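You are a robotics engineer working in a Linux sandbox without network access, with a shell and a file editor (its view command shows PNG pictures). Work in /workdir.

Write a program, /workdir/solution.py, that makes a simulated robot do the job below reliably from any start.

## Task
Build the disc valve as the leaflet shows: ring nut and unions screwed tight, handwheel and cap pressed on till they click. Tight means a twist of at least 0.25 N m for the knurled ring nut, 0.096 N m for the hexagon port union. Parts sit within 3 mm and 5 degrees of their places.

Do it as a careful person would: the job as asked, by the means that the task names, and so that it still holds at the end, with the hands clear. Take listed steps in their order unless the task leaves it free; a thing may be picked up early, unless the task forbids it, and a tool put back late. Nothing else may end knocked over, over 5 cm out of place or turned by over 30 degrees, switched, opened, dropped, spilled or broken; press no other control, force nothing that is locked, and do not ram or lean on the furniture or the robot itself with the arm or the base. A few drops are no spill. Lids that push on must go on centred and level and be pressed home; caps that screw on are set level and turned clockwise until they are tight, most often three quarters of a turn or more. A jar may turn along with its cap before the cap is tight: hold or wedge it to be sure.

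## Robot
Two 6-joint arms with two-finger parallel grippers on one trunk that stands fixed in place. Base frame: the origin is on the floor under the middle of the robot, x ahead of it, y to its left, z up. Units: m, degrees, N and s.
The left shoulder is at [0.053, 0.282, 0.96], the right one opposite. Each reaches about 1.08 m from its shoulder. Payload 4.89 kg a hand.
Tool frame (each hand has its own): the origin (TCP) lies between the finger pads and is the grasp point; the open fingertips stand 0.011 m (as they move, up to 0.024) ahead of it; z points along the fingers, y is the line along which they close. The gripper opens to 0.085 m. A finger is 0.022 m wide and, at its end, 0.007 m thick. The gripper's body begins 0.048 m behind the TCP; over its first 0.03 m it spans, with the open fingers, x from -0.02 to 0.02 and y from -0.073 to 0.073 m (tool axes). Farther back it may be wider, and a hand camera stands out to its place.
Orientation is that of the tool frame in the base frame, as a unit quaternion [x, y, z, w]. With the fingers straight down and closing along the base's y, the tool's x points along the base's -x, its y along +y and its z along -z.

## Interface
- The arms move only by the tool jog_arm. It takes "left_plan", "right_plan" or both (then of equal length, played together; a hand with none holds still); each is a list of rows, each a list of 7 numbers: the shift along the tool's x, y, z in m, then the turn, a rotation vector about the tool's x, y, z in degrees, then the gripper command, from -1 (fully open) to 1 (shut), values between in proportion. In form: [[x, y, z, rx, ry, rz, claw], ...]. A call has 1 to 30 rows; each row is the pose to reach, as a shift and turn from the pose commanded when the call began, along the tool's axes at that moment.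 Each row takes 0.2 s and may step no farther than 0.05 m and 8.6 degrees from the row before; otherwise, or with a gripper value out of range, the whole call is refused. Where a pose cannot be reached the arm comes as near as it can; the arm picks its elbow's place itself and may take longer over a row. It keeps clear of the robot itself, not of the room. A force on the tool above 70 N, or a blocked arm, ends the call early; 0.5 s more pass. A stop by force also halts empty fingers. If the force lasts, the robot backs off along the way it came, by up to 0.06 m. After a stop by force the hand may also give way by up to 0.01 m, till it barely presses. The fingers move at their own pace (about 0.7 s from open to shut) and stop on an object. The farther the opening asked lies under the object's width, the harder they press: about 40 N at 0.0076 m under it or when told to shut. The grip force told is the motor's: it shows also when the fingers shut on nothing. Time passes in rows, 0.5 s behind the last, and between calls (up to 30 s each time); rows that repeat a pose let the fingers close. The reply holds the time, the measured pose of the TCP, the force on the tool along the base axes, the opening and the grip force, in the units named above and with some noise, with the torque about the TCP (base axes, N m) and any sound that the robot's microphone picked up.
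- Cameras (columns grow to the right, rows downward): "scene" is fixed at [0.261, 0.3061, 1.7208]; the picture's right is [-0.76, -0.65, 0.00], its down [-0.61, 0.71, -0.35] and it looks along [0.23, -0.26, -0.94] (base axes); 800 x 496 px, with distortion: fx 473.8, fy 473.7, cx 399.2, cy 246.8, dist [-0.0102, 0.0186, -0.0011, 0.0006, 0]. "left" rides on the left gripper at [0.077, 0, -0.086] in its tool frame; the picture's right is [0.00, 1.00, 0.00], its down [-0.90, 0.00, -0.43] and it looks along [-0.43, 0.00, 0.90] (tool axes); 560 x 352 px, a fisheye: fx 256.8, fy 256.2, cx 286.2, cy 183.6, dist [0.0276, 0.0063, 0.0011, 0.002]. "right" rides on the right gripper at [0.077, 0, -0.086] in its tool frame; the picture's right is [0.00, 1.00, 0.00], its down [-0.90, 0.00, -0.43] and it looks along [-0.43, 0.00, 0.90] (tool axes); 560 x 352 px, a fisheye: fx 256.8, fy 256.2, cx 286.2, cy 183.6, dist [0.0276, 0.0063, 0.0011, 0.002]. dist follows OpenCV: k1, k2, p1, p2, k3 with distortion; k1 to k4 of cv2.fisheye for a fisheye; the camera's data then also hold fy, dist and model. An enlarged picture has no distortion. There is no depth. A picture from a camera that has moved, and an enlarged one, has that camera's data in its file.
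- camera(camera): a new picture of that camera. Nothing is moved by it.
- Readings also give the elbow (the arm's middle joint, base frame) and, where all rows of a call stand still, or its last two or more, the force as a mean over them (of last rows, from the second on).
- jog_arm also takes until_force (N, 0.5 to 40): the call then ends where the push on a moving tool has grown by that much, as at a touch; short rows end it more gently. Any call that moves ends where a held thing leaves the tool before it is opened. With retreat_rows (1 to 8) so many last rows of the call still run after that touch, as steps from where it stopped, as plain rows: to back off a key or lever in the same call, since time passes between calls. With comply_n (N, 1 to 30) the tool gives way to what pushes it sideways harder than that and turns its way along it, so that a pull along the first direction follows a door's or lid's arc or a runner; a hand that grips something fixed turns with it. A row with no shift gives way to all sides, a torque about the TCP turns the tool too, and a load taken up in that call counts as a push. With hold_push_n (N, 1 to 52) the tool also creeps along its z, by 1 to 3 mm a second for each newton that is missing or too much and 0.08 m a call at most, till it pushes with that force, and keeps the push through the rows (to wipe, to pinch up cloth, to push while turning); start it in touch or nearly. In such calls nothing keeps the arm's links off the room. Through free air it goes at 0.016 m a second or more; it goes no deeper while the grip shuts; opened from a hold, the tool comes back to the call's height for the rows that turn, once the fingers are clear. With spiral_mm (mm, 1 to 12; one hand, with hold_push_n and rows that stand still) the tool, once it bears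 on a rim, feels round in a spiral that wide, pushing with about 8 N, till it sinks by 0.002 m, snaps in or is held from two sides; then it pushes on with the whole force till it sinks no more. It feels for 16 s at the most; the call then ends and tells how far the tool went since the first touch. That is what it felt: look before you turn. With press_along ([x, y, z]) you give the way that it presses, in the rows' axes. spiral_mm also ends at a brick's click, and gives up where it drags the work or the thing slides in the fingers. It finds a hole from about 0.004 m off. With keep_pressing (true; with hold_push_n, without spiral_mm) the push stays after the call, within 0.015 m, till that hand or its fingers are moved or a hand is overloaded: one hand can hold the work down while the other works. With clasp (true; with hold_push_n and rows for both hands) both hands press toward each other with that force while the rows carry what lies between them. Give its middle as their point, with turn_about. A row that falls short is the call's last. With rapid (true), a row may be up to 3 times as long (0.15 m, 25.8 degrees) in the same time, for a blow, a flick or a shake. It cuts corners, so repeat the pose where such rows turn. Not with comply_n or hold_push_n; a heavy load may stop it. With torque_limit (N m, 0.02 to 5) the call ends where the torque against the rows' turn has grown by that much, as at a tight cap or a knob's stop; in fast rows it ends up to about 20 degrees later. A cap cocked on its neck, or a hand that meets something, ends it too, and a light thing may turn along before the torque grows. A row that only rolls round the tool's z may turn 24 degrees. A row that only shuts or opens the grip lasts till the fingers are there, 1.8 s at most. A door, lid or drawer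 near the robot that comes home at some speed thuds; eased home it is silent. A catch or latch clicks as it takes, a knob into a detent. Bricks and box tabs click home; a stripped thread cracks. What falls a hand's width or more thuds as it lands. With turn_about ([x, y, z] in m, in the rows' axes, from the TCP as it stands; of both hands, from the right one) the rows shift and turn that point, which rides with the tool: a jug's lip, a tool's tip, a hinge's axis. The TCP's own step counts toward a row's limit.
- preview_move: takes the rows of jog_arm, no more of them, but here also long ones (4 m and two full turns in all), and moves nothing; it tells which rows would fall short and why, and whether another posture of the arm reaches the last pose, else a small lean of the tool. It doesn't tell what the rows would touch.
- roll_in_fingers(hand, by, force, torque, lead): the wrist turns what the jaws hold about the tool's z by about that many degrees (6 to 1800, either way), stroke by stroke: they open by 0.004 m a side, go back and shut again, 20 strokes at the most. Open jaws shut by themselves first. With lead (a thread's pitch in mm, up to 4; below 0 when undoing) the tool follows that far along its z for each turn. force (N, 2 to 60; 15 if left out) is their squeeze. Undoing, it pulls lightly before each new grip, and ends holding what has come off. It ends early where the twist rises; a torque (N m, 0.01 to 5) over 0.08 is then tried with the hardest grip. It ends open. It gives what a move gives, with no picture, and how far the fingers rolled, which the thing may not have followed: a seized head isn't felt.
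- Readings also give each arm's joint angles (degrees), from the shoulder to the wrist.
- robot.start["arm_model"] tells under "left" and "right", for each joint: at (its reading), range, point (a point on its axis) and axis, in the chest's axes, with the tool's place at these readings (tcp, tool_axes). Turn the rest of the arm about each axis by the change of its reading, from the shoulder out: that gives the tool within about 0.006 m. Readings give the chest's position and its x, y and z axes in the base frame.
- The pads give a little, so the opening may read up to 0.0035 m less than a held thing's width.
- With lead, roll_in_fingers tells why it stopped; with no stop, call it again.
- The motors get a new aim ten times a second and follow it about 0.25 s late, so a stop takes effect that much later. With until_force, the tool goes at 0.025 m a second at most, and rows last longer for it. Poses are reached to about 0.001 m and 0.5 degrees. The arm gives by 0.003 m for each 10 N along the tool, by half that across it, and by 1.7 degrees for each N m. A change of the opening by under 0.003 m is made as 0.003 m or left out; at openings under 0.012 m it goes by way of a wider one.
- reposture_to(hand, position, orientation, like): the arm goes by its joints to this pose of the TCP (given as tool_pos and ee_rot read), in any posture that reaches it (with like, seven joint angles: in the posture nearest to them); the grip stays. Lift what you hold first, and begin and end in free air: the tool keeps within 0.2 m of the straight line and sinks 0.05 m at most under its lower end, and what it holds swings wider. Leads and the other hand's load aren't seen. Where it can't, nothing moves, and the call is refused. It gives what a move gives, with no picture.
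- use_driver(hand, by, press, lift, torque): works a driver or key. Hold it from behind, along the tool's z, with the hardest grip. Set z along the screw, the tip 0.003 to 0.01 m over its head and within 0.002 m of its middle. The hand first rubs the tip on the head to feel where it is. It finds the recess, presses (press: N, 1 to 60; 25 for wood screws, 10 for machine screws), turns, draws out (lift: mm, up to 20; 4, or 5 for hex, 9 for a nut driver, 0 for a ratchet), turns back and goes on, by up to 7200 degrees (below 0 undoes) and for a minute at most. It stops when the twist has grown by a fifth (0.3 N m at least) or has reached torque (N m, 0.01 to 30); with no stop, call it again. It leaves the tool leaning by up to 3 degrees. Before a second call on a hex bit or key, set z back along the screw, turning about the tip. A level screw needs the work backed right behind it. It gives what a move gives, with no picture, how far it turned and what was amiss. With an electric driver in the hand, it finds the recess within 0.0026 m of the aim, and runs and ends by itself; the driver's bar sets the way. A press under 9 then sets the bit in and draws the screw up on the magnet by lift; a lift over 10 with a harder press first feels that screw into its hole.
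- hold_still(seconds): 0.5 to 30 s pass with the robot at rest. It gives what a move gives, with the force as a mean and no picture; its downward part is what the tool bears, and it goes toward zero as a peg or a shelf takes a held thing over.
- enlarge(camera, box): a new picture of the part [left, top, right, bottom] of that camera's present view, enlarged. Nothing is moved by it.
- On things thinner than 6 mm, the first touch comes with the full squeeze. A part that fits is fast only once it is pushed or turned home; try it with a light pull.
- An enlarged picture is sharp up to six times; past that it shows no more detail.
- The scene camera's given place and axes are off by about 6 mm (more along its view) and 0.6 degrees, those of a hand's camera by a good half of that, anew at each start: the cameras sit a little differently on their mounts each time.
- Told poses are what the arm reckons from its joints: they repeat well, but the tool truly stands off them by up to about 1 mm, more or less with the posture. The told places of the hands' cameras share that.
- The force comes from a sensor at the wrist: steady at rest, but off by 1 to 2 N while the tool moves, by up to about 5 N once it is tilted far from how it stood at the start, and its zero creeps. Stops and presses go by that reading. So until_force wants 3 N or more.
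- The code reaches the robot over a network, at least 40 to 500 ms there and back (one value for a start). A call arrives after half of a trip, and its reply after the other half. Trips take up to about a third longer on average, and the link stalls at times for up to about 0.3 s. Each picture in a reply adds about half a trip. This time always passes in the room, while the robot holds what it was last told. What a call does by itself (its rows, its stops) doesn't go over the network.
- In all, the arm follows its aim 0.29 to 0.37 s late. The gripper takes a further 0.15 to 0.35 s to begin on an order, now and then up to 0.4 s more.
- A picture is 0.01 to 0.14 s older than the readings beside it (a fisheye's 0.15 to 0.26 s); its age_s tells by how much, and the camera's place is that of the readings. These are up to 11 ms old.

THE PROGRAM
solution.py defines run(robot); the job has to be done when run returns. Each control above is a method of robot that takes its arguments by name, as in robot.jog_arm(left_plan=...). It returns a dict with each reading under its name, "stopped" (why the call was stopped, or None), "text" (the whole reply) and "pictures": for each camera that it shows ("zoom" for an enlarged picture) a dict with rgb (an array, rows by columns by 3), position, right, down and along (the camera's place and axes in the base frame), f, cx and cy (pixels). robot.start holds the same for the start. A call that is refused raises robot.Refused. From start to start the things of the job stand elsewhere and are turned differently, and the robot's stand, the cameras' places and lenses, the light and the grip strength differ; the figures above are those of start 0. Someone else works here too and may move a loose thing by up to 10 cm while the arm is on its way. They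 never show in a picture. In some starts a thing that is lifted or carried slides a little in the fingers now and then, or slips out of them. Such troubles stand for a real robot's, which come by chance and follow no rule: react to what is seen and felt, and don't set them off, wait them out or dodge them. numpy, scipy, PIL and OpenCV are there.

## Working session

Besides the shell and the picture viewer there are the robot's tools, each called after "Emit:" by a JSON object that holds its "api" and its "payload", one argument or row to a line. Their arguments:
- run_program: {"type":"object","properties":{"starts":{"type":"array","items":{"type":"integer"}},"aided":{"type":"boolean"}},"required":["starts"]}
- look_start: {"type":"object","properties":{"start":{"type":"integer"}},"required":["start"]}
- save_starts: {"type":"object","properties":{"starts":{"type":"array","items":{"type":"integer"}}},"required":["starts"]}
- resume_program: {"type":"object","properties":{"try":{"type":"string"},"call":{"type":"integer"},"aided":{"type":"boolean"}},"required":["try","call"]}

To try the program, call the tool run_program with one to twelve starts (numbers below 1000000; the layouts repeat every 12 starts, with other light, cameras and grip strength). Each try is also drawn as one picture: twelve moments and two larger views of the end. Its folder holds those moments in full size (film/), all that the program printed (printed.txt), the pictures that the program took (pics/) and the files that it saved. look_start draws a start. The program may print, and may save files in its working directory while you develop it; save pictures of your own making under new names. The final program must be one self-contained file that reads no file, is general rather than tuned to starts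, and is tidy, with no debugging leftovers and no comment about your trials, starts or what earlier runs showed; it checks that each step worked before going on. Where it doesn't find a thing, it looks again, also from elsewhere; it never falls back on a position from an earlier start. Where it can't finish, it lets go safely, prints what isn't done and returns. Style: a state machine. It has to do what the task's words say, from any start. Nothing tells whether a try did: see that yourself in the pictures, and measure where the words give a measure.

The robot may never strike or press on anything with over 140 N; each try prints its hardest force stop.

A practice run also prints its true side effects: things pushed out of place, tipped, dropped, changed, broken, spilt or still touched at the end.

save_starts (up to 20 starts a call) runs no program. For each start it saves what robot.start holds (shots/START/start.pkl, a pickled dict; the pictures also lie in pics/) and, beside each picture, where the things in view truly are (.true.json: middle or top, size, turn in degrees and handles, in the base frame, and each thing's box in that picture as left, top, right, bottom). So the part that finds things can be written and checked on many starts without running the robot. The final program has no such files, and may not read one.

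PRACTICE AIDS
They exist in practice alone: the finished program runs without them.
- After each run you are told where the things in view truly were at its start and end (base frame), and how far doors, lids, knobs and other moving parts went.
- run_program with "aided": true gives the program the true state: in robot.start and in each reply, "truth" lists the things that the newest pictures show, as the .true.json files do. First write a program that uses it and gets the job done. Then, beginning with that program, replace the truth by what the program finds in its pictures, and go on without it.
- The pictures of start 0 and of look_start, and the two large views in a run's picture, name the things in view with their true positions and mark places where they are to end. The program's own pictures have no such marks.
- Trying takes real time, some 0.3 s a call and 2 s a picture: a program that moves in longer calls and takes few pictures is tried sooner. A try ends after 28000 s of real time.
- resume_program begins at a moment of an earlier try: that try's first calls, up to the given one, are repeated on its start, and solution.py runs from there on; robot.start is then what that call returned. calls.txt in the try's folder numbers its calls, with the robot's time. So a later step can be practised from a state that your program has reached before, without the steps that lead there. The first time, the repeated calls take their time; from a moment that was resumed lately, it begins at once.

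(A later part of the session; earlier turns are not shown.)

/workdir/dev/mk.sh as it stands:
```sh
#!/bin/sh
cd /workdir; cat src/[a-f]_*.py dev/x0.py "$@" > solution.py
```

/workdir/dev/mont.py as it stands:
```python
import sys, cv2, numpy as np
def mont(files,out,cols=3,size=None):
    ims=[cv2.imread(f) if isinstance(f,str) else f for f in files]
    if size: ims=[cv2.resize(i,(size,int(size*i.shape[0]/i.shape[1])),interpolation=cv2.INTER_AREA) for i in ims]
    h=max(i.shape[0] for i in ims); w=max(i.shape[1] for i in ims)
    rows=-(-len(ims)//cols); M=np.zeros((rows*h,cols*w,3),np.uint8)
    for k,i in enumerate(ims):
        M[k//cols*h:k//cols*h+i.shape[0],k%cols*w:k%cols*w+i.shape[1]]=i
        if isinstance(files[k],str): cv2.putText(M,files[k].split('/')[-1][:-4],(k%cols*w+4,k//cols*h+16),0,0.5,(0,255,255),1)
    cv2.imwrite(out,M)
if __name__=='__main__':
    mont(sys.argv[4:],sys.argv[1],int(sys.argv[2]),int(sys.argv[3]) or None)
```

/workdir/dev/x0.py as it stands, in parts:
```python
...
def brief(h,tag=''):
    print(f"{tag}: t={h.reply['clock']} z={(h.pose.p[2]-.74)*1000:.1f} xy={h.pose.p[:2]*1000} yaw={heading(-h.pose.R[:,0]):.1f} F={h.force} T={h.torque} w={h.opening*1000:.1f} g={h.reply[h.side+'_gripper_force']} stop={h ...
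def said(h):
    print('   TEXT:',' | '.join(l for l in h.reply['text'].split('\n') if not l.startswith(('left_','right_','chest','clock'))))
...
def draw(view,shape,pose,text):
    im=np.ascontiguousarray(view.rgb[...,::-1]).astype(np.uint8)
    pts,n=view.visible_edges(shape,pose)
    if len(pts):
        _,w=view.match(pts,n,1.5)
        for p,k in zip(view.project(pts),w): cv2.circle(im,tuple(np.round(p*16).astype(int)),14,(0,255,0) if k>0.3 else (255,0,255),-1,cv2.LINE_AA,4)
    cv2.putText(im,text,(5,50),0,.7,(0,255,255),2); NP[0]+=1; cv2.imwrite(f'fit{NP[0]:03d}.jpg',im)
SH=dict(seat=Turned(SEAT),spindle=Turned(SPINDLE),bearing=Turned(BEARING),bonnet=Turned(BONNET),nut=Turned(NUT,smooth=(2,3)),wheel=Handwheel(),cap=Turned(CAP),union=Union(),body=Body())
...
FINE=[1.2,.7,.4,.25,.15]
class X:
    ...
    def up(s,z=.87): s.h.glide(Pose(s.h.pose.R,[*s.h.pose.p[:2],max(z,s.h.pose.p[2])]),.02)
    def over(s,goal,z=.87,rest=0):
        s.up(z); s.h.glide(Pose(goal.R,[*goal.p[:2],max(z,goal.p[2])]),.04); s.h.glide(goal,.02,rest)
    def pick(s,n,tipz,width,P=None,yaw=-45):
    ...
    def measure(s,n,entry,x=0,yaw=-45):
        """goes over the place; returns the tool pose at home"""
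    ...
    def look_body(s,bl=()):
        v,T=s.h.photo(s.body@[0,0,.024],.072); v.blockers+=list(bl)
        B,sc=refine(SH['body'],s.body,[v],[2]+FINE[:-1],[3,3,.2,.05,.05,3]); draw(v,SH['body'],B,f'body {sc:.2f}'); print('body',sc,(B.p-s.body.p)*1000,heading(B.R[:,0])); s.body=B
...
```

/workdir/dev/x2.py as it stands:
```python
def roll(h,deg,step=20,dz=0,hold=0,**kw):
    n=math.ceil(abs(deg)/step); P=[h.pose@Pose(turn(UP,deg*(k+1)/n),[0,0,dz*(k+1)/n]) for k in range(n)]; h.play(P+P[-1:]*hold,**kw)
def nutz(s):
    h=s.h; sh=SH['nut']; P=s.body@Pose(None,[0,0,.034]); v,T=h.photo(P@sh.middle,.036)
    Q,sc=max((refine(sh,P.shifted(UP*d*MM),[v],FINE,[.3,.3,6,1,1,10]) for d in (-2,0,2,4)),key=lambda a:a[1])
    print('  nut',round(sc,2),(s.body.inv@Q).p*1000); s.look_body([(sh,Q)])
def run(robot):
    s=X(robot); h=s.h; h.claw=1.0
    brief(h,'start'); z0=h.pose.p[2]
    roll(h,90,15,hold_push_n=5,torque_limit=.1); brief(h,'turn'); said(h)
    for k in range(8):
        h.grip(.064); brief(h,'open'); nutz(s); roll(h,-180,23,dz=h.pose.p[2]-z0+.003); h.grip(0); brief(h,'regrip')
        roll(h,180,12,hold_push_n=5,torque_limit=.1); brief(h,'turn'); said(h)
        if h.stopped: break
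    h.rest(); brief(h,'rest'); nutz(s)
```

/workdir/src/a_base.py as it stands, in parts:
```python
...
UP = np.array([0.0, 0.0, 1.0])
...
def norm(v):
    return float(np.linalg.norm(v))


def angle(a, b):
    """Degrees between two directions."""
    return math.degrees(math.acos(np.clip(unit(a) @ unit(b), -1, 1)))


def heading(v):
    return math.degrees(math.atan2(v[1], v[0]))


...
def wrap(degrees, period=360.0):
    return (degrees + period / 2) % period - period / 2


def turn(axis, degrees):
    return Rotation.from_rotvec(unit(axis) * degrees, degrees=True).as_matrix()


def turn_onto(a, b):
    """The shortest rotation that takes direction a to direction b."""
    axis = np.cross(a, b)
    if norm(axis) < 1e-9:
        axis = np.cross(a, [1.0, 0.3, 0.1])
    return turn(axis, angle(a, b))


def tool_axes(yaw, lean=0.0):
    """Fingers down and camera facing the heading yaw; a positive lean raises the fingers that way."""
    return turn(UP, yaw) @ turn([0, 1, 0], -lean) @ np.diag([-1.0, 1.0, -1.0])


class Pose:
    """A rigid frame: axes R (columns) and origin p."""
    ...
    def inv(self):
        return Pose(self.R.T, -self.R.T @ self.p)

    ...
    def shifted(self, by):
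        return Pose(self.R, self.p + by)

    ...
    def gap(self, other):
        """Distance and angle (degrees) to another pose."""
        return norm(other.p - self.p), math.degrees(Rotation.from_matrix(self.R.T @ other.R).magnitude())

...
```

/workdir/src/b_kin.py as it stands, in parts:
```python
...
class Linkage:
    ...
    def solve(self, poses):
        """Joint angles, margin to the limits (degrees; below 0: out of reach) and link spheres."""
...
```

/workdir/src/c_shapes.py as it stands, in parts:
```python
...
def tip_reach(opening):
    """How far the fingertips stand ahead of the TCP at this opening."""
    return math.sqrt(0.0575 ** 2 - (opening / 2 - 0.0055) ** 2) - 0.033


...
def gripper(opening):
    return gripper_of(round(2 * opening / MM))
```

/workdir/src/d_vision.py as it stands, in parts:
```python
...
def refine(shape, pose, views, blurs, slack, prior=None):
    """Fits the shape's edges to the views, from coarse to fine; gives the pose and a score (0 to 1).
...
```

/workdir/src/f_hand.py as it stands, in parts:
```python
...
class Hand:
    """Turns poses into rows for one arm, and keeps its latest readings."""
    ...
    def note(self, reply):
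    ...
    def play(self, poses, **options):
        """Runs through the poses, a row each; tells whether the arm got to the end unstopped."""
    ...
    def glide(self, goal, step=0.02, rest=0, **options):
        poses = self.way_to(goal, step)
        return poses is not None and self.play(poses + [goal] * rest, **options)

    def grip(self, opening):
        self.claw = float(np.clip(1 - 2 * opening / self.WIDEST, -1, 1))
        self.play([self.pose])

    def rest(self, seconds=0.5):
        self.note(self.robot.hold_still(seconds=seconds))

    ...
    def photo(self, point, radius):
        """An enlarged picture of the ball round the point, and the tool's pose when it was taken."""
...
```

Emit:
{"api": "resume_program", "payload": {
  "try": "010_start0",
  "call": 111
}}

```text
start 0: the program ran to its end; ended at 236 s after 40 calls; force stops 0; side effects: valve nut is still touched; picture: runs/012_start0/film.png
truly, at the start (base frame, m): blue valve body middle [0.514, 0.05, 0.759], turned -134.0 degrees; white valve seat middle [0.604, 0.021, 0.761], turned 126.0 degrees; slotted valve spindle middle [0.566, -0.141, 0.781], turned -24.0 degrees; bronze thrust bearing middle [0.423, 0.047, 0.763], turned -79.0 degrees; brass valve bonnet middle [0.614, -0.093, 0.771], turned 148.0 degrees; knurled ring nut middle [0.363, 0.124, 0.747], turned 145.0 degrees; hexagon port union middle [0.431, 0.141, 0.749], turned 135.0 degrees; hexagon port union middle [0.314, 0.056, 0.748], turned 37.0 degrees; red valve handwheel middle [0.484, -0.091, 0.765], turned 135.0 degrees; white handwheel cap middle [0.474, 0.213, 0.748], turned 29.0 degrees; steel plug gauge middle [0.547, 0.229, 0.78], turned 169.0 degrees; steel ring gauge middle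 [0.619, 0.308, 0.751], turned -121.0 degrees; wooden gauge case middle [0.704, 0.136, 0.753], turned -135.0 degrees; disc valve leaflet middle [0.778, -0.127, 0.873], turned -135.0 degrees; black kit board middle [0.587, -0.066, 0.748], turned -135.0 degrees; black kit board middle [0.434, 0.088, 0.748], turned -135.0 degrees
truly, at the end (base frame, m): blue valve body middle [0.514, 0.049, 0.759], turned -137.0 degrees; slotted valve spindle middle [0.514, 0.049, 0.791], turned -27.0 degrees; brass valve bonnet middle [0.514, 0.049, 0.787], turned 145.0 degrees; knurled ring nut middle [0.514, 0.049, 0.78], turned 137.0 degrees; hexagon port union middle [0.431, 0.141, 0.749], turned 135.0 degrees; hexagon port union middle [0.314, 0.056, 0.748], turned 37.0 degrees; red valve handwheel middle [0.484, -0.091, 0.765], turned 135.0 degrees; white handwheel cap middle [0.474, 0.213, 0.748], turned 29.0 degrees; black kit board middle [0.434, 0.088, 0.748], turned -135.0 degrees; black kit board middle [0.587, -0.066, 0.748], turned -135.0 degrees; steel plug gauge middle [0.547, 0.229, 0.78], turned 169.0 degrees; wooden gauge case middle [0.704, 0.136, 0.753], turned -135.0 degrees; steel ring gauge middle [0.619, 0.308, 0.751], turned -121.0 degrees; disc valve leaflet middle [0.778, -0.127, 0.873], turned -135.0 degrees
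 tool's z of: [60.0, -280.0]
open: t=190.5 z=55.9 xy=[513.4  49.2] yaw=-135.0 F=[ 0.35 -0.32 -0.22] T=[0.07 0.04 0.01] w=64.3 g=0.0 stop=None
  nut 0.49 [-0.08  0.14 35.58]
body 0.5175375051114588 [ 0.01 -0.15 -0.  ] -134.05918679217643
regrip: t=196.1 z=56.8 xy=[513.8  49.2] yaw=45.0 F=[-0.18 -0.88  0.03] T=[ 0.12 -0.01  0.03] w=53.6 g=39.4 stop=None
turn: t=200.4 z=56.2 xy=[513.6  49.1] yaw=-134.8 F=[-3.5  1.5  7.7] T=[ 0.02 -0.05  0.05] w=53.6 g=39.1 stop=None
   TEXT: left joints allow a turn about the tool's z of: [60.0, -280.0]
open: t=202.0 z=54.4 xy=[513.5  49.3] yaw=-134.8 F=[-0.97 -0.09  1.62] T=[ 0.05 -0.02  0.02] w=64.3 g=0.0 stop=None
  nut 0.48 [-0.14 -0.01 35.04]
body 0.5174447582564304 [0.   0.08 0.18] -134.29248253577157
regrip: t=207.4 z=57.8 xy=[513.8  48.9] yaw=45.2 F=[0.11 0.45 0.67] T=[-0.09 -0.02  0.02] w=53.6 g=39.2 stop=None
turn: t=212.0 z=56.8 xy=[514.1  49.1] yaw=-134.8 F=[-2.7  0.7  5.3] T=[-0.03 -0.17  0.06] w=53.6 g=39.2 stop=None
   TEXT: left joints allow a turn about the tool's z of: [60.0, -280.0]
open: t=213.5 z=55.6 xy=[513.8  49.2] yaw=-134.8 F=[-0.53 -0.27  0.9 ] T=[ 0.11 -0.05  0.02] w=64.3 g=0.0 stop=None
  nut 0.49 [-0.12  0.48 34.06]
body 0.5307048185948537 [ 0.27 -0.35 -0.09] -135.56952532884807
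regrip: t=219.1 z=58.5 xy=[513.7  49.2] yaw=45.0 F=[-0.43 -0.26 -0.04] T=[0.08 0.07 0.01] w=53.6 g=39.5 stop=None
turn: t=223.7 z=57.6 xy=[513.9  49.1] yaw=-134.8 F=[-3.7  1.8  7.7] T=[-0.02 -0.08  0.05] w=53.6 g=39.9 stop=None
   TEXT: left joints allow a turn about the tool's z of: [60.0, -280.0]
open: t=225.1 z=55.6 xy=[513.9  49.1] yaw=-134.8 F=[-1.03 -0.44  2.  ] T=[ 0.13 -0.04  0.01] w=64.3 g=0.0 stop=None
  nut 0.46 [-0.08  0.11 33.11]
body 0.5593756052490639 [ 0.16  0.08 -0.02] -136.13332552396318
regrip: t=230.6 z=58.6 xy=[514.   49.1] yaw=45.2 F=[-0.77 -0.03 -0.02] T=[-0.02 -0.08  0.  ] w=53.6 g=39.7 stop=None
turn: t=233.6 z=57.7 xy=[514.2  48.7] yaw=-51.4 F=[-0.7 -0.4  0.7] T=[ 0.15 -0.34 -0.14] w=53.6 g=40.3 stop=stopped in row 9 (left hand): the torque grew by the amount asked; the commanded pose is now the measured one
   TEXT: left joints allow a turn about the tool's z of: [150.0, -200.0] | stopped in row 9 (left hand): the torque grew by the amount asked; the commanded pose is now the measured one
rest: t=234.8 z=57.7 xy=[514.1  48.8] yaw=-50.7 F=[-0.61 -0.02  1.1 ] T=[-0.04  0.12  0.  ] w=53.6 g=39.9 stop=None
  nut 0.5 [ 0.04  0.07 32.92]
body 0.6078438096728033 [ 0.08 -0.29 -0.13] -136.57816418528117
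```

```bash
cd /workdir && tail -4 runs/012_start0/calls.txt; python3 - <<'E'
s=open('dev/x2.py').read()
s=s[:s.index('def run')]
open('dev/x0.py','a').write(s)
open('dev/x2.py','w').write('''
def run(robot):
    s=X(robot); h=s.h; h.claw=1.0; h.rest(); brief(h,'start'); print(h.reply['text'])
    h.play([h.pose]*6,hold_push_n=35); brief(h,'press'); said(h)
    for k in range(16):
        roll(h,5,2.5,hold=2); brief(h,'turn'); 
        if 'sound' in h.reply['text'] or 'crack' in h.reply['text']: said(h)
        if k%4==3: nutz(s)
        if h.torque[2]>.9: break
    h.rest(3); brief(h,'rest');nutz(s)
''')
E
dev/mk.sh dev/x2.py
```

```text
148 233.6 s jog_arm
149 234.8 s hold_still
150 234.9 s enlarge
151 235.4 s enlarge
```

Emit:
{"api": "resume_program", "payload": {
  "try": "012_start0",
  "call": 149
}}

```text
start 0: the program ran to its end; ended at 272 s after 29 calls; force stops 0; side effects: valve base is still touched; valve nut is still touched; picture: runs/013_start0/film.png
truly, at the start (base frame, m): blue valve body middle [0.514, 0.05, 0.759], turned -134.0 degrees; white valve seat middle [0.604, 0.021, 0.761], turned 126.0 degrees; slotted valve spindle middle [0.566, -0.141, 0.781], turned -24.0 degrees; bronze thrust bearing middle [0.423, 0.047, 0.763], turned -79.0 degrees; brass valve bonnet middle [0.614, -0.093, 0.771], turned 148.0 degrees; knurled ring nut middle [0.363, 0.124, 0.747], turned 145.0 degrees; hexagon port union middle [0.431, 0.141, 0.749], turned 135.0 degrees; hexagon port union middle [0.314, 0.056, 0.748], turned 37.0 degrees; red valve handwheel middle [0.484, -0.091, 0.765], turned 135.0 degrees; white handwheel cap middle [0.474, 0.213, 0.748], turned 29.0 degrees; steel plug gauge middle [0.547, 0.229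, 0.78], turned 169.0 degrees; steel ring gauge middle [0.619, 0.308, 0.751], turned -121.0 degrees; wooden gauge case middle [0.704, 0.136, 0.753], turned -135.0 degrees; disc valve leaflet middle [0.778, -0.127, 0.873], turned -135.0 degrees; black kit board middle [0.587, -0.066, 0.748], turned -135.0 degrees; black kit board middle [0.434, 0.088, 0.748], turned -135.0 degrees
truly, at the end (base frame, m): blue valve body middle [0.516, 0.049, 0.759], turned 159.0 degrees; slotted valve spindle middle [0.516, 0.049, 0.791], turned -91.0 degrees; brass valve bonnet middle [0.516, 0.049, 0.787], turned 81.0 degrees; knurled ring nut middle [0.516, 0.049, 0.78], turned 60.0 degrees; hexagon port union middle [0.421, 0.152, 0.748], turned 137.0 degrees; hexagon port union middle [0.314, 0.056, 0.748], turned 37.0 degrees; red valve handwheel middle [0.486, -0.093, 0.765], turned 133.0 degrees; white handwheel cap middle [0.474, 0.213, 0.748], turned 29.0 degrees; black kit board middle [0.427, 0.101, 0.748], turned -133.0 degrees; black kit board middle [0.59, -0.073, 0.748], turned -137.0 degrees; steel plug gauge middle [0.547, 0.229, 0.78], turned 169.0 degrees; wooden gauge case middle [0.704, 0.136, 0.753], turned -135.0 degrees; steel ring gauge middle [0.619, 0.308, 0.751], turned -121.0 degrees; disc valve leaflet middle [0.778, -0.127, 0.873], turned -135.0 degrees
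   TEXT: left joints allow a turn about the tool's z of: [150.0, -200.0]
turn: t=239.7 z=45.6 xy=[515.5  47.6] yaw=-55.0 F=[-1.53 -2.58 19.66] T=[0.1  0.12 0.33] w=53.6 g=38.3 stop=None
turn: t=241.3 z=45.0 xy=[515.2  47.6] yaw=-59.7 F=[-1.8 -2.7 18.3] T=[ 0.05 -0.02  0.45] w=53.6 g=39.0 stop=None
turn: t=242.9 z=44.4 xy=[515.5  48. ] yaw=-64.8 F=[-0.81 -2.01 15.94] T=[-0.06  0.12  0.5 ] w=53.6 g=38.7 stop=None
turn: t=244.6 z=44.4 xy=[515.8  47.9] yaw=-69.8 F=[-0.98 -1.13 16.04] T=[ 0.04 -0.05  0.5 ] w=53.6 g=38.9 stop=None
  nut 0.23 [-0.47  0.3  33.55]
body 0.08777996678571716 [-0.76  2.31  0.02] -136.95821362240835
turn: t=247.0 z=44.3 xy=[515.4  48.3] yaw=-74.7 F=[-0.52 -1.1  15.98] T=[-0.12 -0.02  0.51] w=53.6 g=38.4 stop=None
turn: t=248.7 z=44.3 xy=[515.5  48.1] yaw=-79.7 F=[ 1.06 -0.58 15.81] T=[ 0.01 -0.1   0.53] w=53.6 g=38.9 stop=None
turn: t=250.4 z=44.3 xy=[515.7  47.8] yaw=-84.7 F=[-0.53 -1.08 15.45] T=[-0.04 -0.08  0.54] w=53.6 g=38.9 stop=None
turn: t=252.0 z=44.3 xy=[515.6  48.3] yaw=-89.7 F=[ 0.58 -0.38 14.95] T=[-0.01 -0.03  0.53] w=53.6 g=38.0 stop=None
  nut 0.24 [-0.79  0.63 35.59]
body 0.06972573129216857 [1.87 2.83 0.02] -139.1020932634453
turn: t=254.5 z=44.3 xy=[515.5  47.9] yaw=-94.9 F=[-1.21 -1.85 15.86] T=[0.06 0.04 0.54] w=53.6 g=39.0 stop=None
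turn: t=256.1 z=44.3 xy=[516.   48.1] yaw=-99.4 F=[-0.26 -0.68 15.89] T=[-0.09 -0.11  0.54] w=53.6 g=38.9 stop=None
turn: t=257.8 z=44.3 xy=[515.6  48. ] yaw=-104.5 F=[-0.7  -1.   15.56] T=[-0.18  0.01  0.53] w=53.6 g=38.5 stop=None
turn: t=259.4 z=44.3 xy=[515.5  48.3] yaw=-109.4 F=[-0.03  0.89 16.26] T=[0.07 0.14 0.59] w=53.6 g=38.3 stop=None
  nut 0.18 [-0.22  0.11 38.47]
body 0.04859243504773704 [ 1.14 -0.91  0.  ] -138.5441439732194
turn: t=261.9 z=44.3 xy=[515.4  48.1] yaw=-114.4 F=[-0.51 -0.44 15.23] T=[0.15 0.02 0.58] w=53.6 g=38.6 stop=None
turn: t=263.6 z=44.3 xy=[515.5  48.3] yaw=-119.5 F=[-1.08  0.61 15.96] T=[0.3  0.25 0.6 ] w=53.6 g=38.3 stop=None
turn: t=265.2 z=44.3 xy=[515.3  48.4] yaw=-124.5 F=[-0.29 -1.52 15.75] T=[0.16 0.19 0.6 ] w=53.6 g=38.9 stop=None
turn: t=266.9 z=44.3 xy=[515.4  48.1] yaw=-129.4 F=[-0.28  0.92 15.58] T=[0.09 0.2  0.55] w=53.6 g=39.1 stop=None
  nut 0.18 [-0.28  1.02 37.4 ]
body 0.07420238122068071 [ 3.7   0.91 -0.02] -139.62567697408414
rest: t=271.3 z=44.3 xy=[515.4  48. ] yaw=-129.8 F=[-0.19  1.05 15.6 ] T=[0.12 0.23 0.4 ] w=53.6 g=39.1 stop=None
  nut 0.11 [ 0.01  0.2  37.98]
body 0.08574686265302596 [ 2.3   1.21 -0.05] -140.02547032724348
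```

```bash
cd /workdir && head -3 runs/013_start0/printed.txt | cut -c1-200; grep -n "^press" runs/013_start0/printed.txt; cat > dev/x2.py <<'E'
def run(robot):
    s=X(robot); h=s.h; h.claw=1.0; h.rest(); brief(h,'start')
    st=pickle.load(open('/workdir/dev/xstate.pkl','rb'))
    class Fake: start=st['start']
    r=Hand(Fake,'right'); r.robot=robot; r.note(h.reply)
    h.grip(.066); s.up(); s.look_body()
    h.glide(Pose(tool_axes(-115),h.pose.p),.04)
    tip=s.body@[.047,0,.024]; R=tool_axes(45,48); low=(gripper(0).skin@R.T); low=low[gripper(0).skin[:,2]>0]; low=low[low[:,2]<low[:,2].min()+1e-4].mean(0)
    G=Pose(R,tip-low); print(r.linkage.solve([G])[:2])
    a=h.linkage.solve([Pose(tool_axes(-135),s.body@[0,0,.056])]); b=r.linkage.solve([G]); print('arm gap',(np.linalg.norm(a[2][0][:,None]-b[2][0][None],axis=2)-a[3][:,None]-b[3][None]).min())
    r.grip(0); pre=G.shifted([-.05,-.08,.1]); r.glide(pre,.04); r.glide(G.shifted(UP*.012),.02); r.glide(G.shifted(-UP*.004),.002,until_force=5); brief(r,'touch')
    r.glide(r.pose.shifted(-UP*.004),.002,2); brief(r,'pressed')
    h.note(r.reply); s.look_body()
    h.glide(Pose(tool_axes(-115),s.body@[0,0,.0553]),.01); h.grip(0); brief(h,'grip'); robot.camera(camera='scene')
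    for k in range(16):
        roll(h,3,1.5,hold=2); brief(h,'turn'); print('      helper',h.reply['right_contact_force'])
        if 'sound' in h.reply['text'] or 'crack' in h.reply['text']: said(h)
    h.rest(3); brief(h,'rest');nutz(s)
    h.grip(.066); brief(h,'open')
E
dev/mk.sh dev/x2.py
```

```text
start: t=235.9 z=57.8 xy=[514.1  48.9] yaw=-50.6 F=[-0.82 -0.41  0.73] T=[ 0.19 -0.4   0.13] w=53.6 g=39.7 stop=None
clock: 235.9
left_tool_pos: [0.5141, 0.0489, 0.7978]
23:press: t=238.0 z=46.1 xy=[515.6  47.8] yaw=-50.4 F=[-3.33  0.37 17.82] T=[-0.04 -0.01  0.15] w=53.6 g=38.7 stop=None
```

Emit:
{"api": "resume_program", "payload": {
  "try": "012_start0",
  "call": 149
}}

```text
start 0: the program ran to its end; ended at 294 s after 34 calls; force stops 0; side effects: valve base is still touched; picture: runs/014_start0/film.png
truly, at the start (base frame, m): blue valve body middle [0.514, 0.05, 0.759], turned -134.0 degrees; white valve seat middle [0.604, 0.021, 0.761], turned 126.0 degrees; slotted valve spindle middle [0.566, -0.141, 0.781], turned -24.0 degrees; bronze thrust bearing middle [0.423, 0.047, 0.763], turned -79.0 degrees; brass valve bonnet middle [0.614, -0.093, 0.771], turned 148.0 degrees; knurled ring nut middle [0.363, 0.124, 0.747], turned 145.0 degrees; hexagon port union middle [0.431, 0.141, 0.749], turned 135.0 degrees; hexagon port union middle [0.314, 0.056, 0.748], turned 37.0 degrees; red valve handwheel middle [0.484, -0.091, 0.765], turned 135.0 degrees; white handwheel cap middle [0.474, 0.213, 0.748], turned 29.0 degrees; steel plug gauge middle [0.547, 0.229, 0.78], turned 169.0 degrees; steel ring gauge middle [0.619, 0.308, 0.751], turned -121.0 degrees; wooden gauge case middle [0.704, 0.136, 0.753], turned -135.0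 degrees; disc valve leaflet middle [0.778, -0.127, 0.873], turned -135.0 degrees; black kit board middle [0.587, -0.066, 0.748], turned -135.0 degrees; black kit board middle [0.434, 0.088, 0.748], turned -135.0 degrees
truly, at the end (base frame, m): blue valve body middle [0.515, 0.047, 0.759], turned -164.0 degrees; slotted valve spindle middle [0.515, 0.047, 0.791], turned -54.0 degrees; brass valve bonnet middle [0.515, 0.047, 0.787], turned 117.0 degrees; knurled ring nut middle [0.515, 0.047, 0.78], turned 94.0 degrees; hexagon port union middle [0.431, 0.141, 0.749], turned 135.0 degrees; hexagon port union middle [0.314, 0.056, 0.748], turned 37.0 degrees; red valve handwheel middle [0.484, -0.091, 0.765], turned 135.0 degrees; white handwheel cap middle [0.474, 0.213, 0.748], turned 29.0 degrees; black kit board middle [0.434, 0.088, 0.748], turned -135.0 degrees; black kit board middle [0.587, -0.066, 0.748], turned -135.0 degrees; steel plug gauge middle [0.547, 0.229, 0.78], turned 169.0 degrees; wooden gauge case middle [0.704, 0.136, 0.753], turned -135.0 degrees; steel ring gauge middle [0.619, 0.308, 0.751], turned -121.0 degrees; disc valve leaflet middle [0.778, -0.127, 0.873], turned -135.0 degrees
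514.5  48.3] yaw=-120.7 F=[ 1.93 -1.23  0.65] T=[0.05 0.03 0.29] w=53.6 g=39.1 stop=None
      helper [-1.4, 1.8, 11.1]
turn: t=265.4 z=55.3 xy=[514.7  48. ] yaw=-123.5 F=[ 2.82 -3.38  0.41] T=[ 0.04 -0.03  0.35] w=53.6 g=39.6 stop=None
      helper [-2.4, 2.4, 11.0]
turn: t=267.1 z=55.3 xy=[514.8  48. ] yaw=-126.3 F=[ 3.25 -4.63  0.42] T=[0.25 0.04 0.39] w=53.6 g=39.5 stop=None
      helper [-3.3, 2.8, 11.0]
turn: t=268.8 z=55.5 xy=[515.   47.7] yaw=-129.2 F=[ 3.79 -5.51 -0.48] T=[0.34 0.   0.4 ] w=53.6 g=38.9 stop=None
      helper [-4.2, 3.2, 10.7]
turn: t=270.4 z=55.5 xy=[515.5  47.2] yaw=-132.4 F=[ 4.56 -6.01  0.61] T=[0.07 0.01 0.53] w=53.6 g=39.7 stop=None
      helper [-5.1, 4.2, 11.2]
turn: t=272.1 z=55.5 xy=[515.7  47.1] yaw=-134.8 F=[ 5.58 -7.65 -0.66] T=[0.24 0.02 0.57] w=54.0 g=39.7 stop=None
      helper [-5.9, 4.8, 11.4]
turn: t=273.7 z=55.2 xy=[515.6  47.6] yaw=-138.3 F=[ 5.56 -4.78  1.69] T=[ 0.26 -0.1   0.4 ] w=54.0 g=39.5 stop=None
      helper [-5.1, 3.3, 13.5]
turn: t=275.5 z=55.2 xy=[515.6  47.8] yaw=-140.7 F=[ 4.95 -6.16  0.45] T=[-0.22 -0.47  0.41] w=54.0 g=39.6 stop=None
      helper [-5.1, 3.9, 13.4]
turn: t=277.2 z=55.2 xy=[515.6  47.4] yaw=-144.0 F=[ 5.88 -6.26  0.85] T=[0.24 0.14 0.64] w=54.0 g=39.1 stop=None
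      helper [-4.5, 4.1, 14.1]
turn: t=278.8 z=55.4 xy=[515.9  47.1] yaw=-146.9 F=[ 5.51 -6.84  0.64] T=[0.12 0.1  0.72] w=54.0 g=39.5 stop=None
      helper [-4.5, 4.7, 13.7]
turn: t=280.5 z=55.4 xy=[516.   46.7] yaw=-149.9 F=[ 5.33 -7.95 -0.09] T=[-0.12 -0.29  0.54] w=54.0 g=39.8 stop=None
      helper [-3.8, 5.2, 13.1]
turn: t=282.1 z=55.3 xy=[515.7  46.8] yaw=-153.0 F=[ 5.14 -6.13  0.28] T=[-0.23 -0.06  0.66] w=54.0 g=39.9 stop=None
      helper [-3.3, 6.0, 13.4]
turn: t=283.8 z=55.3 xy=[515.5  46.7] yaw=-155.8 F=[ 5.06 -6.64 -0.13] T=[-0.04 -0.14  0.53] w=54.0 g=39.4 stop=None
      helper [-4.0, 4.8, 13.4]
turn: t=285.4 z=55.1 xy=[515.7  46.4] yaw=-158.9 F=[ 5.12 -7.68  0.57] T=[ 0.05 -0.16  0.66] w=54.0 g=39.5 stop=None
      helper [-4.0, 5.4, 13.4]
turn: t=287.1 z=55.1 xy=[515.8  46.8] yaw=-162.1 F=[ 4.84 -7.25  0.1 ] T=[-0.02 -0.01  0.59] w=54.0 g=39.1 stop=None
      helper [-3.1, 5.8, 13.1]
rest: t=291.0 z=55.2 xy=[515.9  46.8] yaw=-162.2 F=[ 4.93 -6.25  0.09] T=[0.12 0.   0.47] w=54.0 g=39.7 stop=None
  nut 0.22 [ 0.37  0.98 31.35]
body 0.04756874517392621 [ 0.26  2.4  -0.02] -136.97228702889453
open: t=294.0 z=55.4 xy=[515.7  46.9] yaw=-162.2 F=[ 0.24 -0.8  -0.2 ] T=[ 0.1  -0.02  0.01] w=66.0 g=0.1 stop=None
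```

```bash
cd /workdir && head -22 runs/014_start0/printed.txt | cut -c1-220; ls runs/014_start0/pics | head -20; python3 dev/mont.py dev/a.png 2 800 runs/014_start0/pics/*scene.png runs/014_start0/fit003.jpg
```

```text
start: t=235.9 z=57.8 xy=[514.2  48.9] yaw=-50.6 F=[-0.81 -0.41  0.73] T=[ 0.   -0.13  0.14] w=53.6 g=39.4 stop=None
body 0.3937185744018488 [-0.17 -1.43  0.15] -136.58895353915526
(array([[ 27.73,  43.44, 131.89, 222.01,  77.26, -11.75]]), array([32.11]))
arm gap 0.10442322382199447
touch: t=253.2 z=48.0 xy=[472.7   8.3] yaw=45.3 F=[0.5 1.9 3.3] T=[-0.34  0.14 -0.12] w=0.0 g=29.6 stop=stopped in row 8 (right hand): the force on the tool changed by as much as was asked; the commanded pose now lies on
pressed: t=255.0 z=47.5 xy=[472.5   8.2] yaw=45.5 F=[ 0.04  1.39 11.73] T=[-0.29  0.06 -0.16] w=0.0 g=30.2 stop=None
body 0.29057186027199844 [ 0.09  0.09 -0.05] -136.5679392143671
grip: t=260.2 z=55.5 xy=[513.9  48.4] yaw=-115.0 F=[-0.23 -1.04  1.49] T=[0.2  0.33 0.13] w=53.6 g=39.6 stop=None
turn: t=262.1 z=55.5 xy=[514.1  48.3] yaw=-117.6 F=[ 0.49 -0.09  0.89] T=[0.14 0.36 0.23] w=53.6 g=39.6 stop=None
      helper [-1.4, 1.5, 12.3]
turn: t=263.8 z=55.3 xy=[514.5  48.3] yaw=-120.7 F=[ 1.93 -1.23  0.65] T=[0.05 0.03 0.29] w=53.6 g=39.1 stop=None
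      helper [-1.4, 1.8, 11.1]
turn: t=265.4 z=55.3 xy=[514.7  48. ] yaw=-123.5 F=[ 2.82 -3.38  0.41] T=[ 0.04 -0.03  0.35] w=53.6 g=39.6 stop=None
      helper [-2.4, 2.4, 11.0]
turn: t=267.1 z=55.3 xy=[514.8  48. ] yaw=-126.3 F=[ 3.25 -4.63  0.42] T=[0.25 0.04 0.39] w=53.6 g=39.5 stop=None
      helper [-3.3, 2.8, 11.0]
turn: t=268.8 z=55.5 xy=[515.   47.7] yaw=-129.2 F=[ 3.79 -5.51 -0.48] T=[0.34 0.   0.4 ] w=53.6 g=38.9 stop=None
      helper [-4.2, 3.2, 10.7]
turn: t=270.4 z=55.5 xy=[515.5  47.2] yaw=-132.4 F=[ 4.56 -6.01  0.61] T=[0.07 0.01 0.53] w=53.6 g=39.7 stop=None
      helper [-5.1, 4.2, 11.2]
turn: t=272.1 z=55.5 xy=[515.7  47.1] yaw=-134.8 F=[ 5.58 -7.65 -0.66] T=[0.24 0.02 0.57] w=54.0 g=39.7 stop=None
      helper [-5.9, 4.8, 11.4]
186_zoom.json
186_zoom.png
194_zoom.json
194_zoom.png
197_scene.json
197_scene.png
217_zoom.json
217_zoom.png
218_zoom.json
218_zoom.png
```

View /workdir/runs/014_start0/film.png

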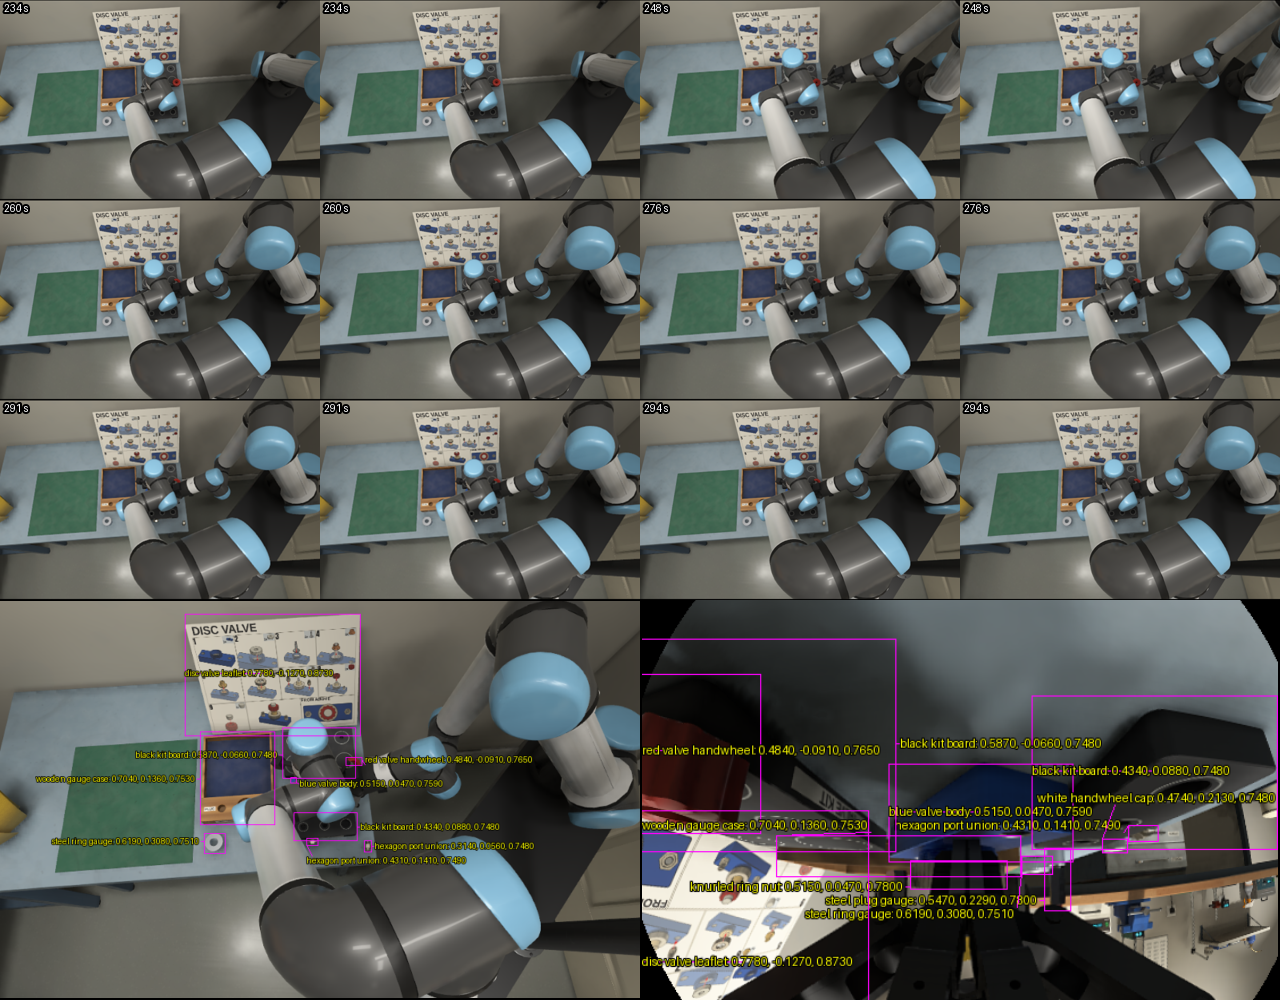

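```bash
cd /workdir && cat > dev/x2.py <<'E'
def run(robot):
    s=X(robot); h=s.h; h.claw=1.0; h.rest(); brief(h,'start')
    h.grip(.066); s.up(); s.look_body(); h.grip(.037); brief(h,'air')
    G=Pose(tool_axes(-30),s.body@[0,0,.0471+tip_reach(.037)])
    h.glide(G.shifted(UP*.006),.02,2); h.glide(G.shifted(-UP*.004),.002,until_force=5); brief(h,'touch'); print((G.p[2]-.74)*1000)
    h.play([h.pose]*8,hold_push_n=45); brief(h,'press'); said(h)
    for k in range(14):
        roll(h,3,1.5,hold=2); brief(h,'turn')
        if 'sound' in h.reply['text'] or 'crack' in h.reply['text']: said(h)
    h.rest(1); brief(h,'rest');nutz(s)
    s.up(); brief(h,'up'); s.look_body()
E
dev/mk.sh dev/x2.py
```

```text
(no output)
```

Emit:
{"api": "resume_program", "payload": {
  "try": "012_start0",
  "call": 149
}}

```text
start 0: the program ran to its end; ended at 276 s after 27 calls; force stops 0; side effects: none; picture: runs/015_start0/film.png
truly, at the start (base frame, m): blue valve body middle [0.514, 0.05, 0.759], turned -134.0 degrees; white valve seat middle [0.604, 0.021, 0.761], turned 126.0 degrees; slotted valve spindle middle [0.566, -0.141, 0.781], turned -24.0 degrees; bronze thrust bearing middle [0.423, 0.047, 0.763], turned -79.0 degrees; brass valve bonnet middle [0.614, -0.093, 0.771], turned 148.0 degrees; knurled ring nut middle [0.363, 0.124, 0.747], turned 145.0 degrees; hexagon port union middle [0.431, 0.141, 0.749], turned 135.0 degrees; hexagon port union middle [0.314, 0.056, 0.748], turned 37.0 degrees; red valve handwheel middle [0.484, -0.091, 0.765], turned 135.0 degrees; white handwheel cap middle [0.474, 0.213, 0.748], turned 29.0 degrees; steel plug gauge middle [0.547, 0.229, 0.78], turned 169.0 degrees; steel ring gauge middle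 [0.619, 0.308, 0.751], turned -121.0 degrees; wooden gauge case middle [0.704, 0.136, 0.753], turned -135.0 degrees; disc valve leaflet middle [0.778, -0.127, 0.873], turned -135.0 degrees; black kit board middle [0.587, -0.066, 0.748], turned -135.0 degrees; black kit board middle [0.434, 0.088, 0.748], turned -135.0 degrees
truly, at the end (base frame, m): blue valve body middle [0.514, 0.051, 0.759], turned -138.0 degrees; slotted valve spindle middle [0.514, 0.051, 0.791], turned -28.0 degrees; brass valve bonnet middle [0.514, 0.051, 0.787], turned 144.0 degrees; knurled ring nut middle [0.514, 0.051, 0.78], turned 127.0 degrees; hexagon port union middle [0.431, 0.141, 0.749], turned 135.0 degrees; hexagon port union middle [0.314, 0.056, 0.748], turned 37.0 degrees; red valve handwheel middle [0.484, -0.091, 0.765], turned 135.0 degrees; white handwheel cap middle [0.474, 0.213, 0.748], turned 29.0 degrees; black kit board middle [0.434, 0.088, 0.748], turned -135.0 degrees; black kit board middle [0.587, -0.066, 0.748], turned -135.0 degrees; steel plug gauge middle [0.547, 0.229, 0.78], turned 169.0 degrees; wooden gauge case middle [0.704, 0.136, 0.753], turned -135.0 degrees; steel ring gauge middle [0.619, 0.308, 0.751], turned -121.0 degrees; disc valve leaflet middle [0.778, -0.127, 0.873], turned -135.0 degrees
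0 stop=None
touch: t=245.0 z=69.7 xy=[514.9  48.8] yaw=-30.1 F=[0.2 0.1 1.1] T=[-0.04  0.01  0.01] w=37.2 g=0.1 stop=stopped in row 5 (left hand): the force on the tool changed by as much as was asked; the commanded pose now lies on the row's line, as far along as the tool got
70.37202414416687
press: t=247.4 z=69.8 xy=[514.2  47.9] yaw=-30.3 F=[-9.12  5.3  36.16] T=[0.09 0.1  0.  ] w=36.4 g=8.0 stop=None
   TEXT: left joints allow a turn about the tool's z of: [170.0, -180.0]
turn: t=249.0 z=69.8 xy=[514.1  47.7] yaw=-32.7 F=[-11.69   5.38  43.71] T=[0.17 0.08 0.21] w=36.4 g=7.8 stop=None
turn: t=250.7 z=69.8 xy=[514.3  48. ] yaw=-35.5 F=[-11.05   6.87  43.97] T=[-0.01  0.13  0.36] w=36.4 g=8.0 stop=None
turn: t=252.3 z=69.8 xy=[514.5  47.8] yaw=-38.2 F=[-10.75   6.73  43.13] T=[-0.12  0.09  0.49] w=36.4 g=7.7 stop=None
turn: t=254.0 z=69.5 xy=[515.3  47.5] yaw=-41.2 F=[-7.14  3.55 42.95] T=[-0.05  0.25  0.48] w=36.9 g=7.9 stop=None
turn: t=255.7 z=69.5 xy=[515.9  46.8] yaw=-44.3 F=[-5.43  0.36 42.24] T=[-0.04  0.46  0.44] w=36.9 g=7.9 stop=None
turn: t=257.3 z=69.4 xy=[515.7  45.5] yaw=-47.1 F=[-3.24 -3.45 40.54] T=[-0.33  0.62  0.47] w=36.9 g=7.7 stop=None
turn: t=259.0 z=69.2 xy=[516.5  44.6] yaw=-50.3 F=[-2.42 -5.61 40.72] T=[-0.35  0.58  0.48] w=37.2 g=7.5 stop=None
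turn: t=260.6 z=69.4 xy=[516.9  44.1] yaw=-53.1 F=[-1.09 -7.56 40.44] T=[-0.31  0.61  0.5 ] w=36.9 g=7.8 stop=None
turn: t=262.3 z=69.1 xy=[517.2  43. ] yaw=-56.5 F=[  0.13 -10.7   39.64] T=[-0.2   0.71  0.49] w=36.9 g=7.6 stop=None
turn: t=263.9 z=69.6 xy=[517.8  42.8] yaw=-59.1 F=[  0.84 -13.05  39.35] T=[-0.16  0.66  0.55] w=36.9 g=7.1 stop=None
turn: t=265.5 z=69.6 xy=[517.8  42.6] yaw=-62.1 F=[  1.49 -13.65  39.  ] T=[-0.29  0.78  0.55] w=36.9 g=6.8 stop=None
turn: t=267.2 z=69.1 xy=[517.1  43.4] yaw=-65.0 F=[ -1.04 -12.    39.77] T=[0.   0.52 0.59] w=37.2 g=7.5 stop=None
turn: t=268.9 z=69.3 xy=[516.9  42.5] yaw=-68.1 F=[ -0.22 -13.55  39.3 ] T=[-0.11  0.62  0.6 ] w=37.2 g=8.3 stop=None
turn: t=270.5 z=69.3 xy=[516.5  41.8] yaw=-71.0 F=[ -1.84 -14.    40.13] T=[-0.12  0.63  0.55] w=37.2 g=7.8 stop=None
rest: t=272.2 z=69.3 xy=[516.5  41.8] yaw=-71.0 F=[ -1.86 -13.88  40.15] T=[-0.11  0.67  0.4 ] w=37.2 g=8.3 stop=None
  nut 0.22 [-0.1   0.21 30.63]
body 0.6406355962172849 [-0.1   1.34 -0.14] -137.3662259067909
up: t=275.4 z=112.0 xy=[513.9  47.9] yaw=-72.0 F=[-0.2 -0.5 -0.7] T=[ 0.06 -0.02  0.01] w=37.6 g=0.0 stop=None
body 0.3996794649054518 [-0.2   1.79  0.1 ] -137.76219756904294
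```

```bash
cd /workdir && head -12 runs/015_start0/printed.txt | cut -c1-200
```

```text
start: t=235.9 z=57.8 xy=[514.2  48.9] yaw=-50.6 F=[-0.81 -0.41  0.73] T=[ 0.   -0.13  0.14] w=53.6 g=39.4 stop=None
body 0.3956522132855778 [-0.16 -1.39  0.15] -136.5904654346798
air: t=241.2 z=130.1 xy=[514.1  48.6] yaw=-50.6 F=[-0.04 -1.13 -0.37] T=[ 0.14  0.01 -0.01] w=37.2 g=0.0 stop=None
touch: t=245.0 z=69.7 xy=[514.9  48.8] yaw=-30.1 F=[0.2 0.1 1.1] T=[-0.04  0.01  0.01] w=37.2 g=0.1 stop=stopped in row 5 (left hand): the force on the tool changed by as much as was asked; the comman
70.37202414416687
press: t=247.4 z=69.8 xy=[514.2  47.9] yaw=-30.3 F=[-9.12  5.3  36.16] T=[0.09 0.1  0.  ] w=36.4 g=8.0 stop=None
   TEXT: left joints allow a turn about the tool's z of: [170.0, -180.0]
turn: t=249.0 z=69.8 xy=[514.1  47.7] yaw=-32.7 F=[-11.69   5.38  43.71] T=[0.17 0.08 0.21] w=36.4 g=7.8 stop=None
turn: t=250.7 z=69.8 xy=[514.3  48. ] yaw=-35.5 F=[-11.05   6.87  43.97] T=[-0.01  0.13  0.36] w=36.4 g=8.0 stop=None
turn: t=252.3 z=69.8 xy=[514.5  47.8] yaw=-38.2 F=[-10.75   6.73  43.13] T=[-0.12  0.09  0.49] w=36.4 g=7.7 stop=None
turn: t=254.0 z=69.5 xy=[515.3  47.5] yaw=-41.2 F=[-7.14  3.55 42.95] T=[-0.05  0.25  0.48] w=36.9 g=7.9 stop=None
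turn: t=255.7 z=69.5 xy=[515.9  46.8] yaw=-44.3 F=[-5.43  0.36 42.24] T=[-0.04  0.46  0.44] w=36.9 g=7.9 stop=None
```

```bash
cd /workdir
tail -1 runs/015_start0/calls.txt; cat > dev/x2.py <<'E'
def run(robot):
    s=X(robot); h=s.h; h.rest(); s.body=Pose(turn(UP,-137.7),s.body.p+[-.0003,.0017,0]); s.look_body(); sh=SH['union']
    P=Pose(*pickle.load(open('/workdir/dev/union1.pkl','rb'))).shifted([0,0,-.0004])
    yaw=heading(P.z); R=tool_axes(yaw,-55); t=tip_reach(.0196)
    def grasp(P): return Pose(R,P@[0,0,.0085]+UP*.0017-R[:,2]*t)
    h.grip(.034); s.over(grasp(P).shifted(-R[:,2]*.03),z=.88,rest=2)
    v,T=h.photo(P@sh.middle,.022); P,sc=refine(sh,P,[v],FINE,[2,2,.2,1,1,4]); draw(v,sh,P,f'union {sc:.2f}')
    G=grasp(P); h.glide(G.shifted(-R[:,2]*.01),.01); h.glide(G,.003,1,until_force=5); brief(h,'at'); h.grip(0); brief(h,'grip'); s.held=h.pose.inv@P
    s.up(.83)
    def held():
        v,T=h.photo(h.pose@s.held@sh.middle,sh.size+.008); v.camera=h.mount; v.blockers=[(gripper(h.opening+.001),Pose())]
        H,sc=max((refine(sh,s.held@Pose(turn(UP,a)),[v],FINE,[1.5,.3,1,3,3,5]) for a in (-30,-15,0,15)),key=lambda a:a[1]); draw(v,sh,H,f'held {sc:.2f}'); print('held',sc,(H.p-s.held.p)*1000,angle(H.z,s.held.z),s.held.gap(H)); s.held=H
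    R2=tool_axes(yaw+40,35); spot=np.array([.325,.056,.74])
    h.glide(Pose(R2,spot+[0,0,.07]),.02,2); held()
    R2=turn_onto(R2@s.held.z,UP)@R2; G=Pose(R2,spot-R2@s.held.p)
    h.glide(G.shifted(UP*.005),.01); h.glide(G.shifted(-UP*.003),.002,until_force=4); brief(h,'stand'); P=h.pose@s.held; print(P.p*1000)
    h.grip(.034); h.glide(h.pose.shifted(-h.pose.z*.03),.01,2)
    v,T=h.photo(P@sh.middle,.022); P,sc=refine(sh,P,[v],FINE,[2,2,.2,1,1,8]); draw(v,sh,P,f'union {sc:.2f}'); print(P.p*1000,sc,angle(P.z,UP))
    yaw=-45+wrap(heading(P.R[:,0])+45,60)
    s.pick('union',9,17,P,yaw); G=s.measure('union',24,-.054,yaw=-47.7)
    h.glide(G.shifted(UP*.010),.01,2); brief(h,'above')
    h.glide(G,.002,until_force=5); brief(h,'in'); said(h); print('depth',(s.body.inv@h.pose@s.held).p*1000)
    h.rest(); brief(h,'rest')
E
dev/mk.sh dev/x2.py
```

```text
176 275.5 s enlarge
```

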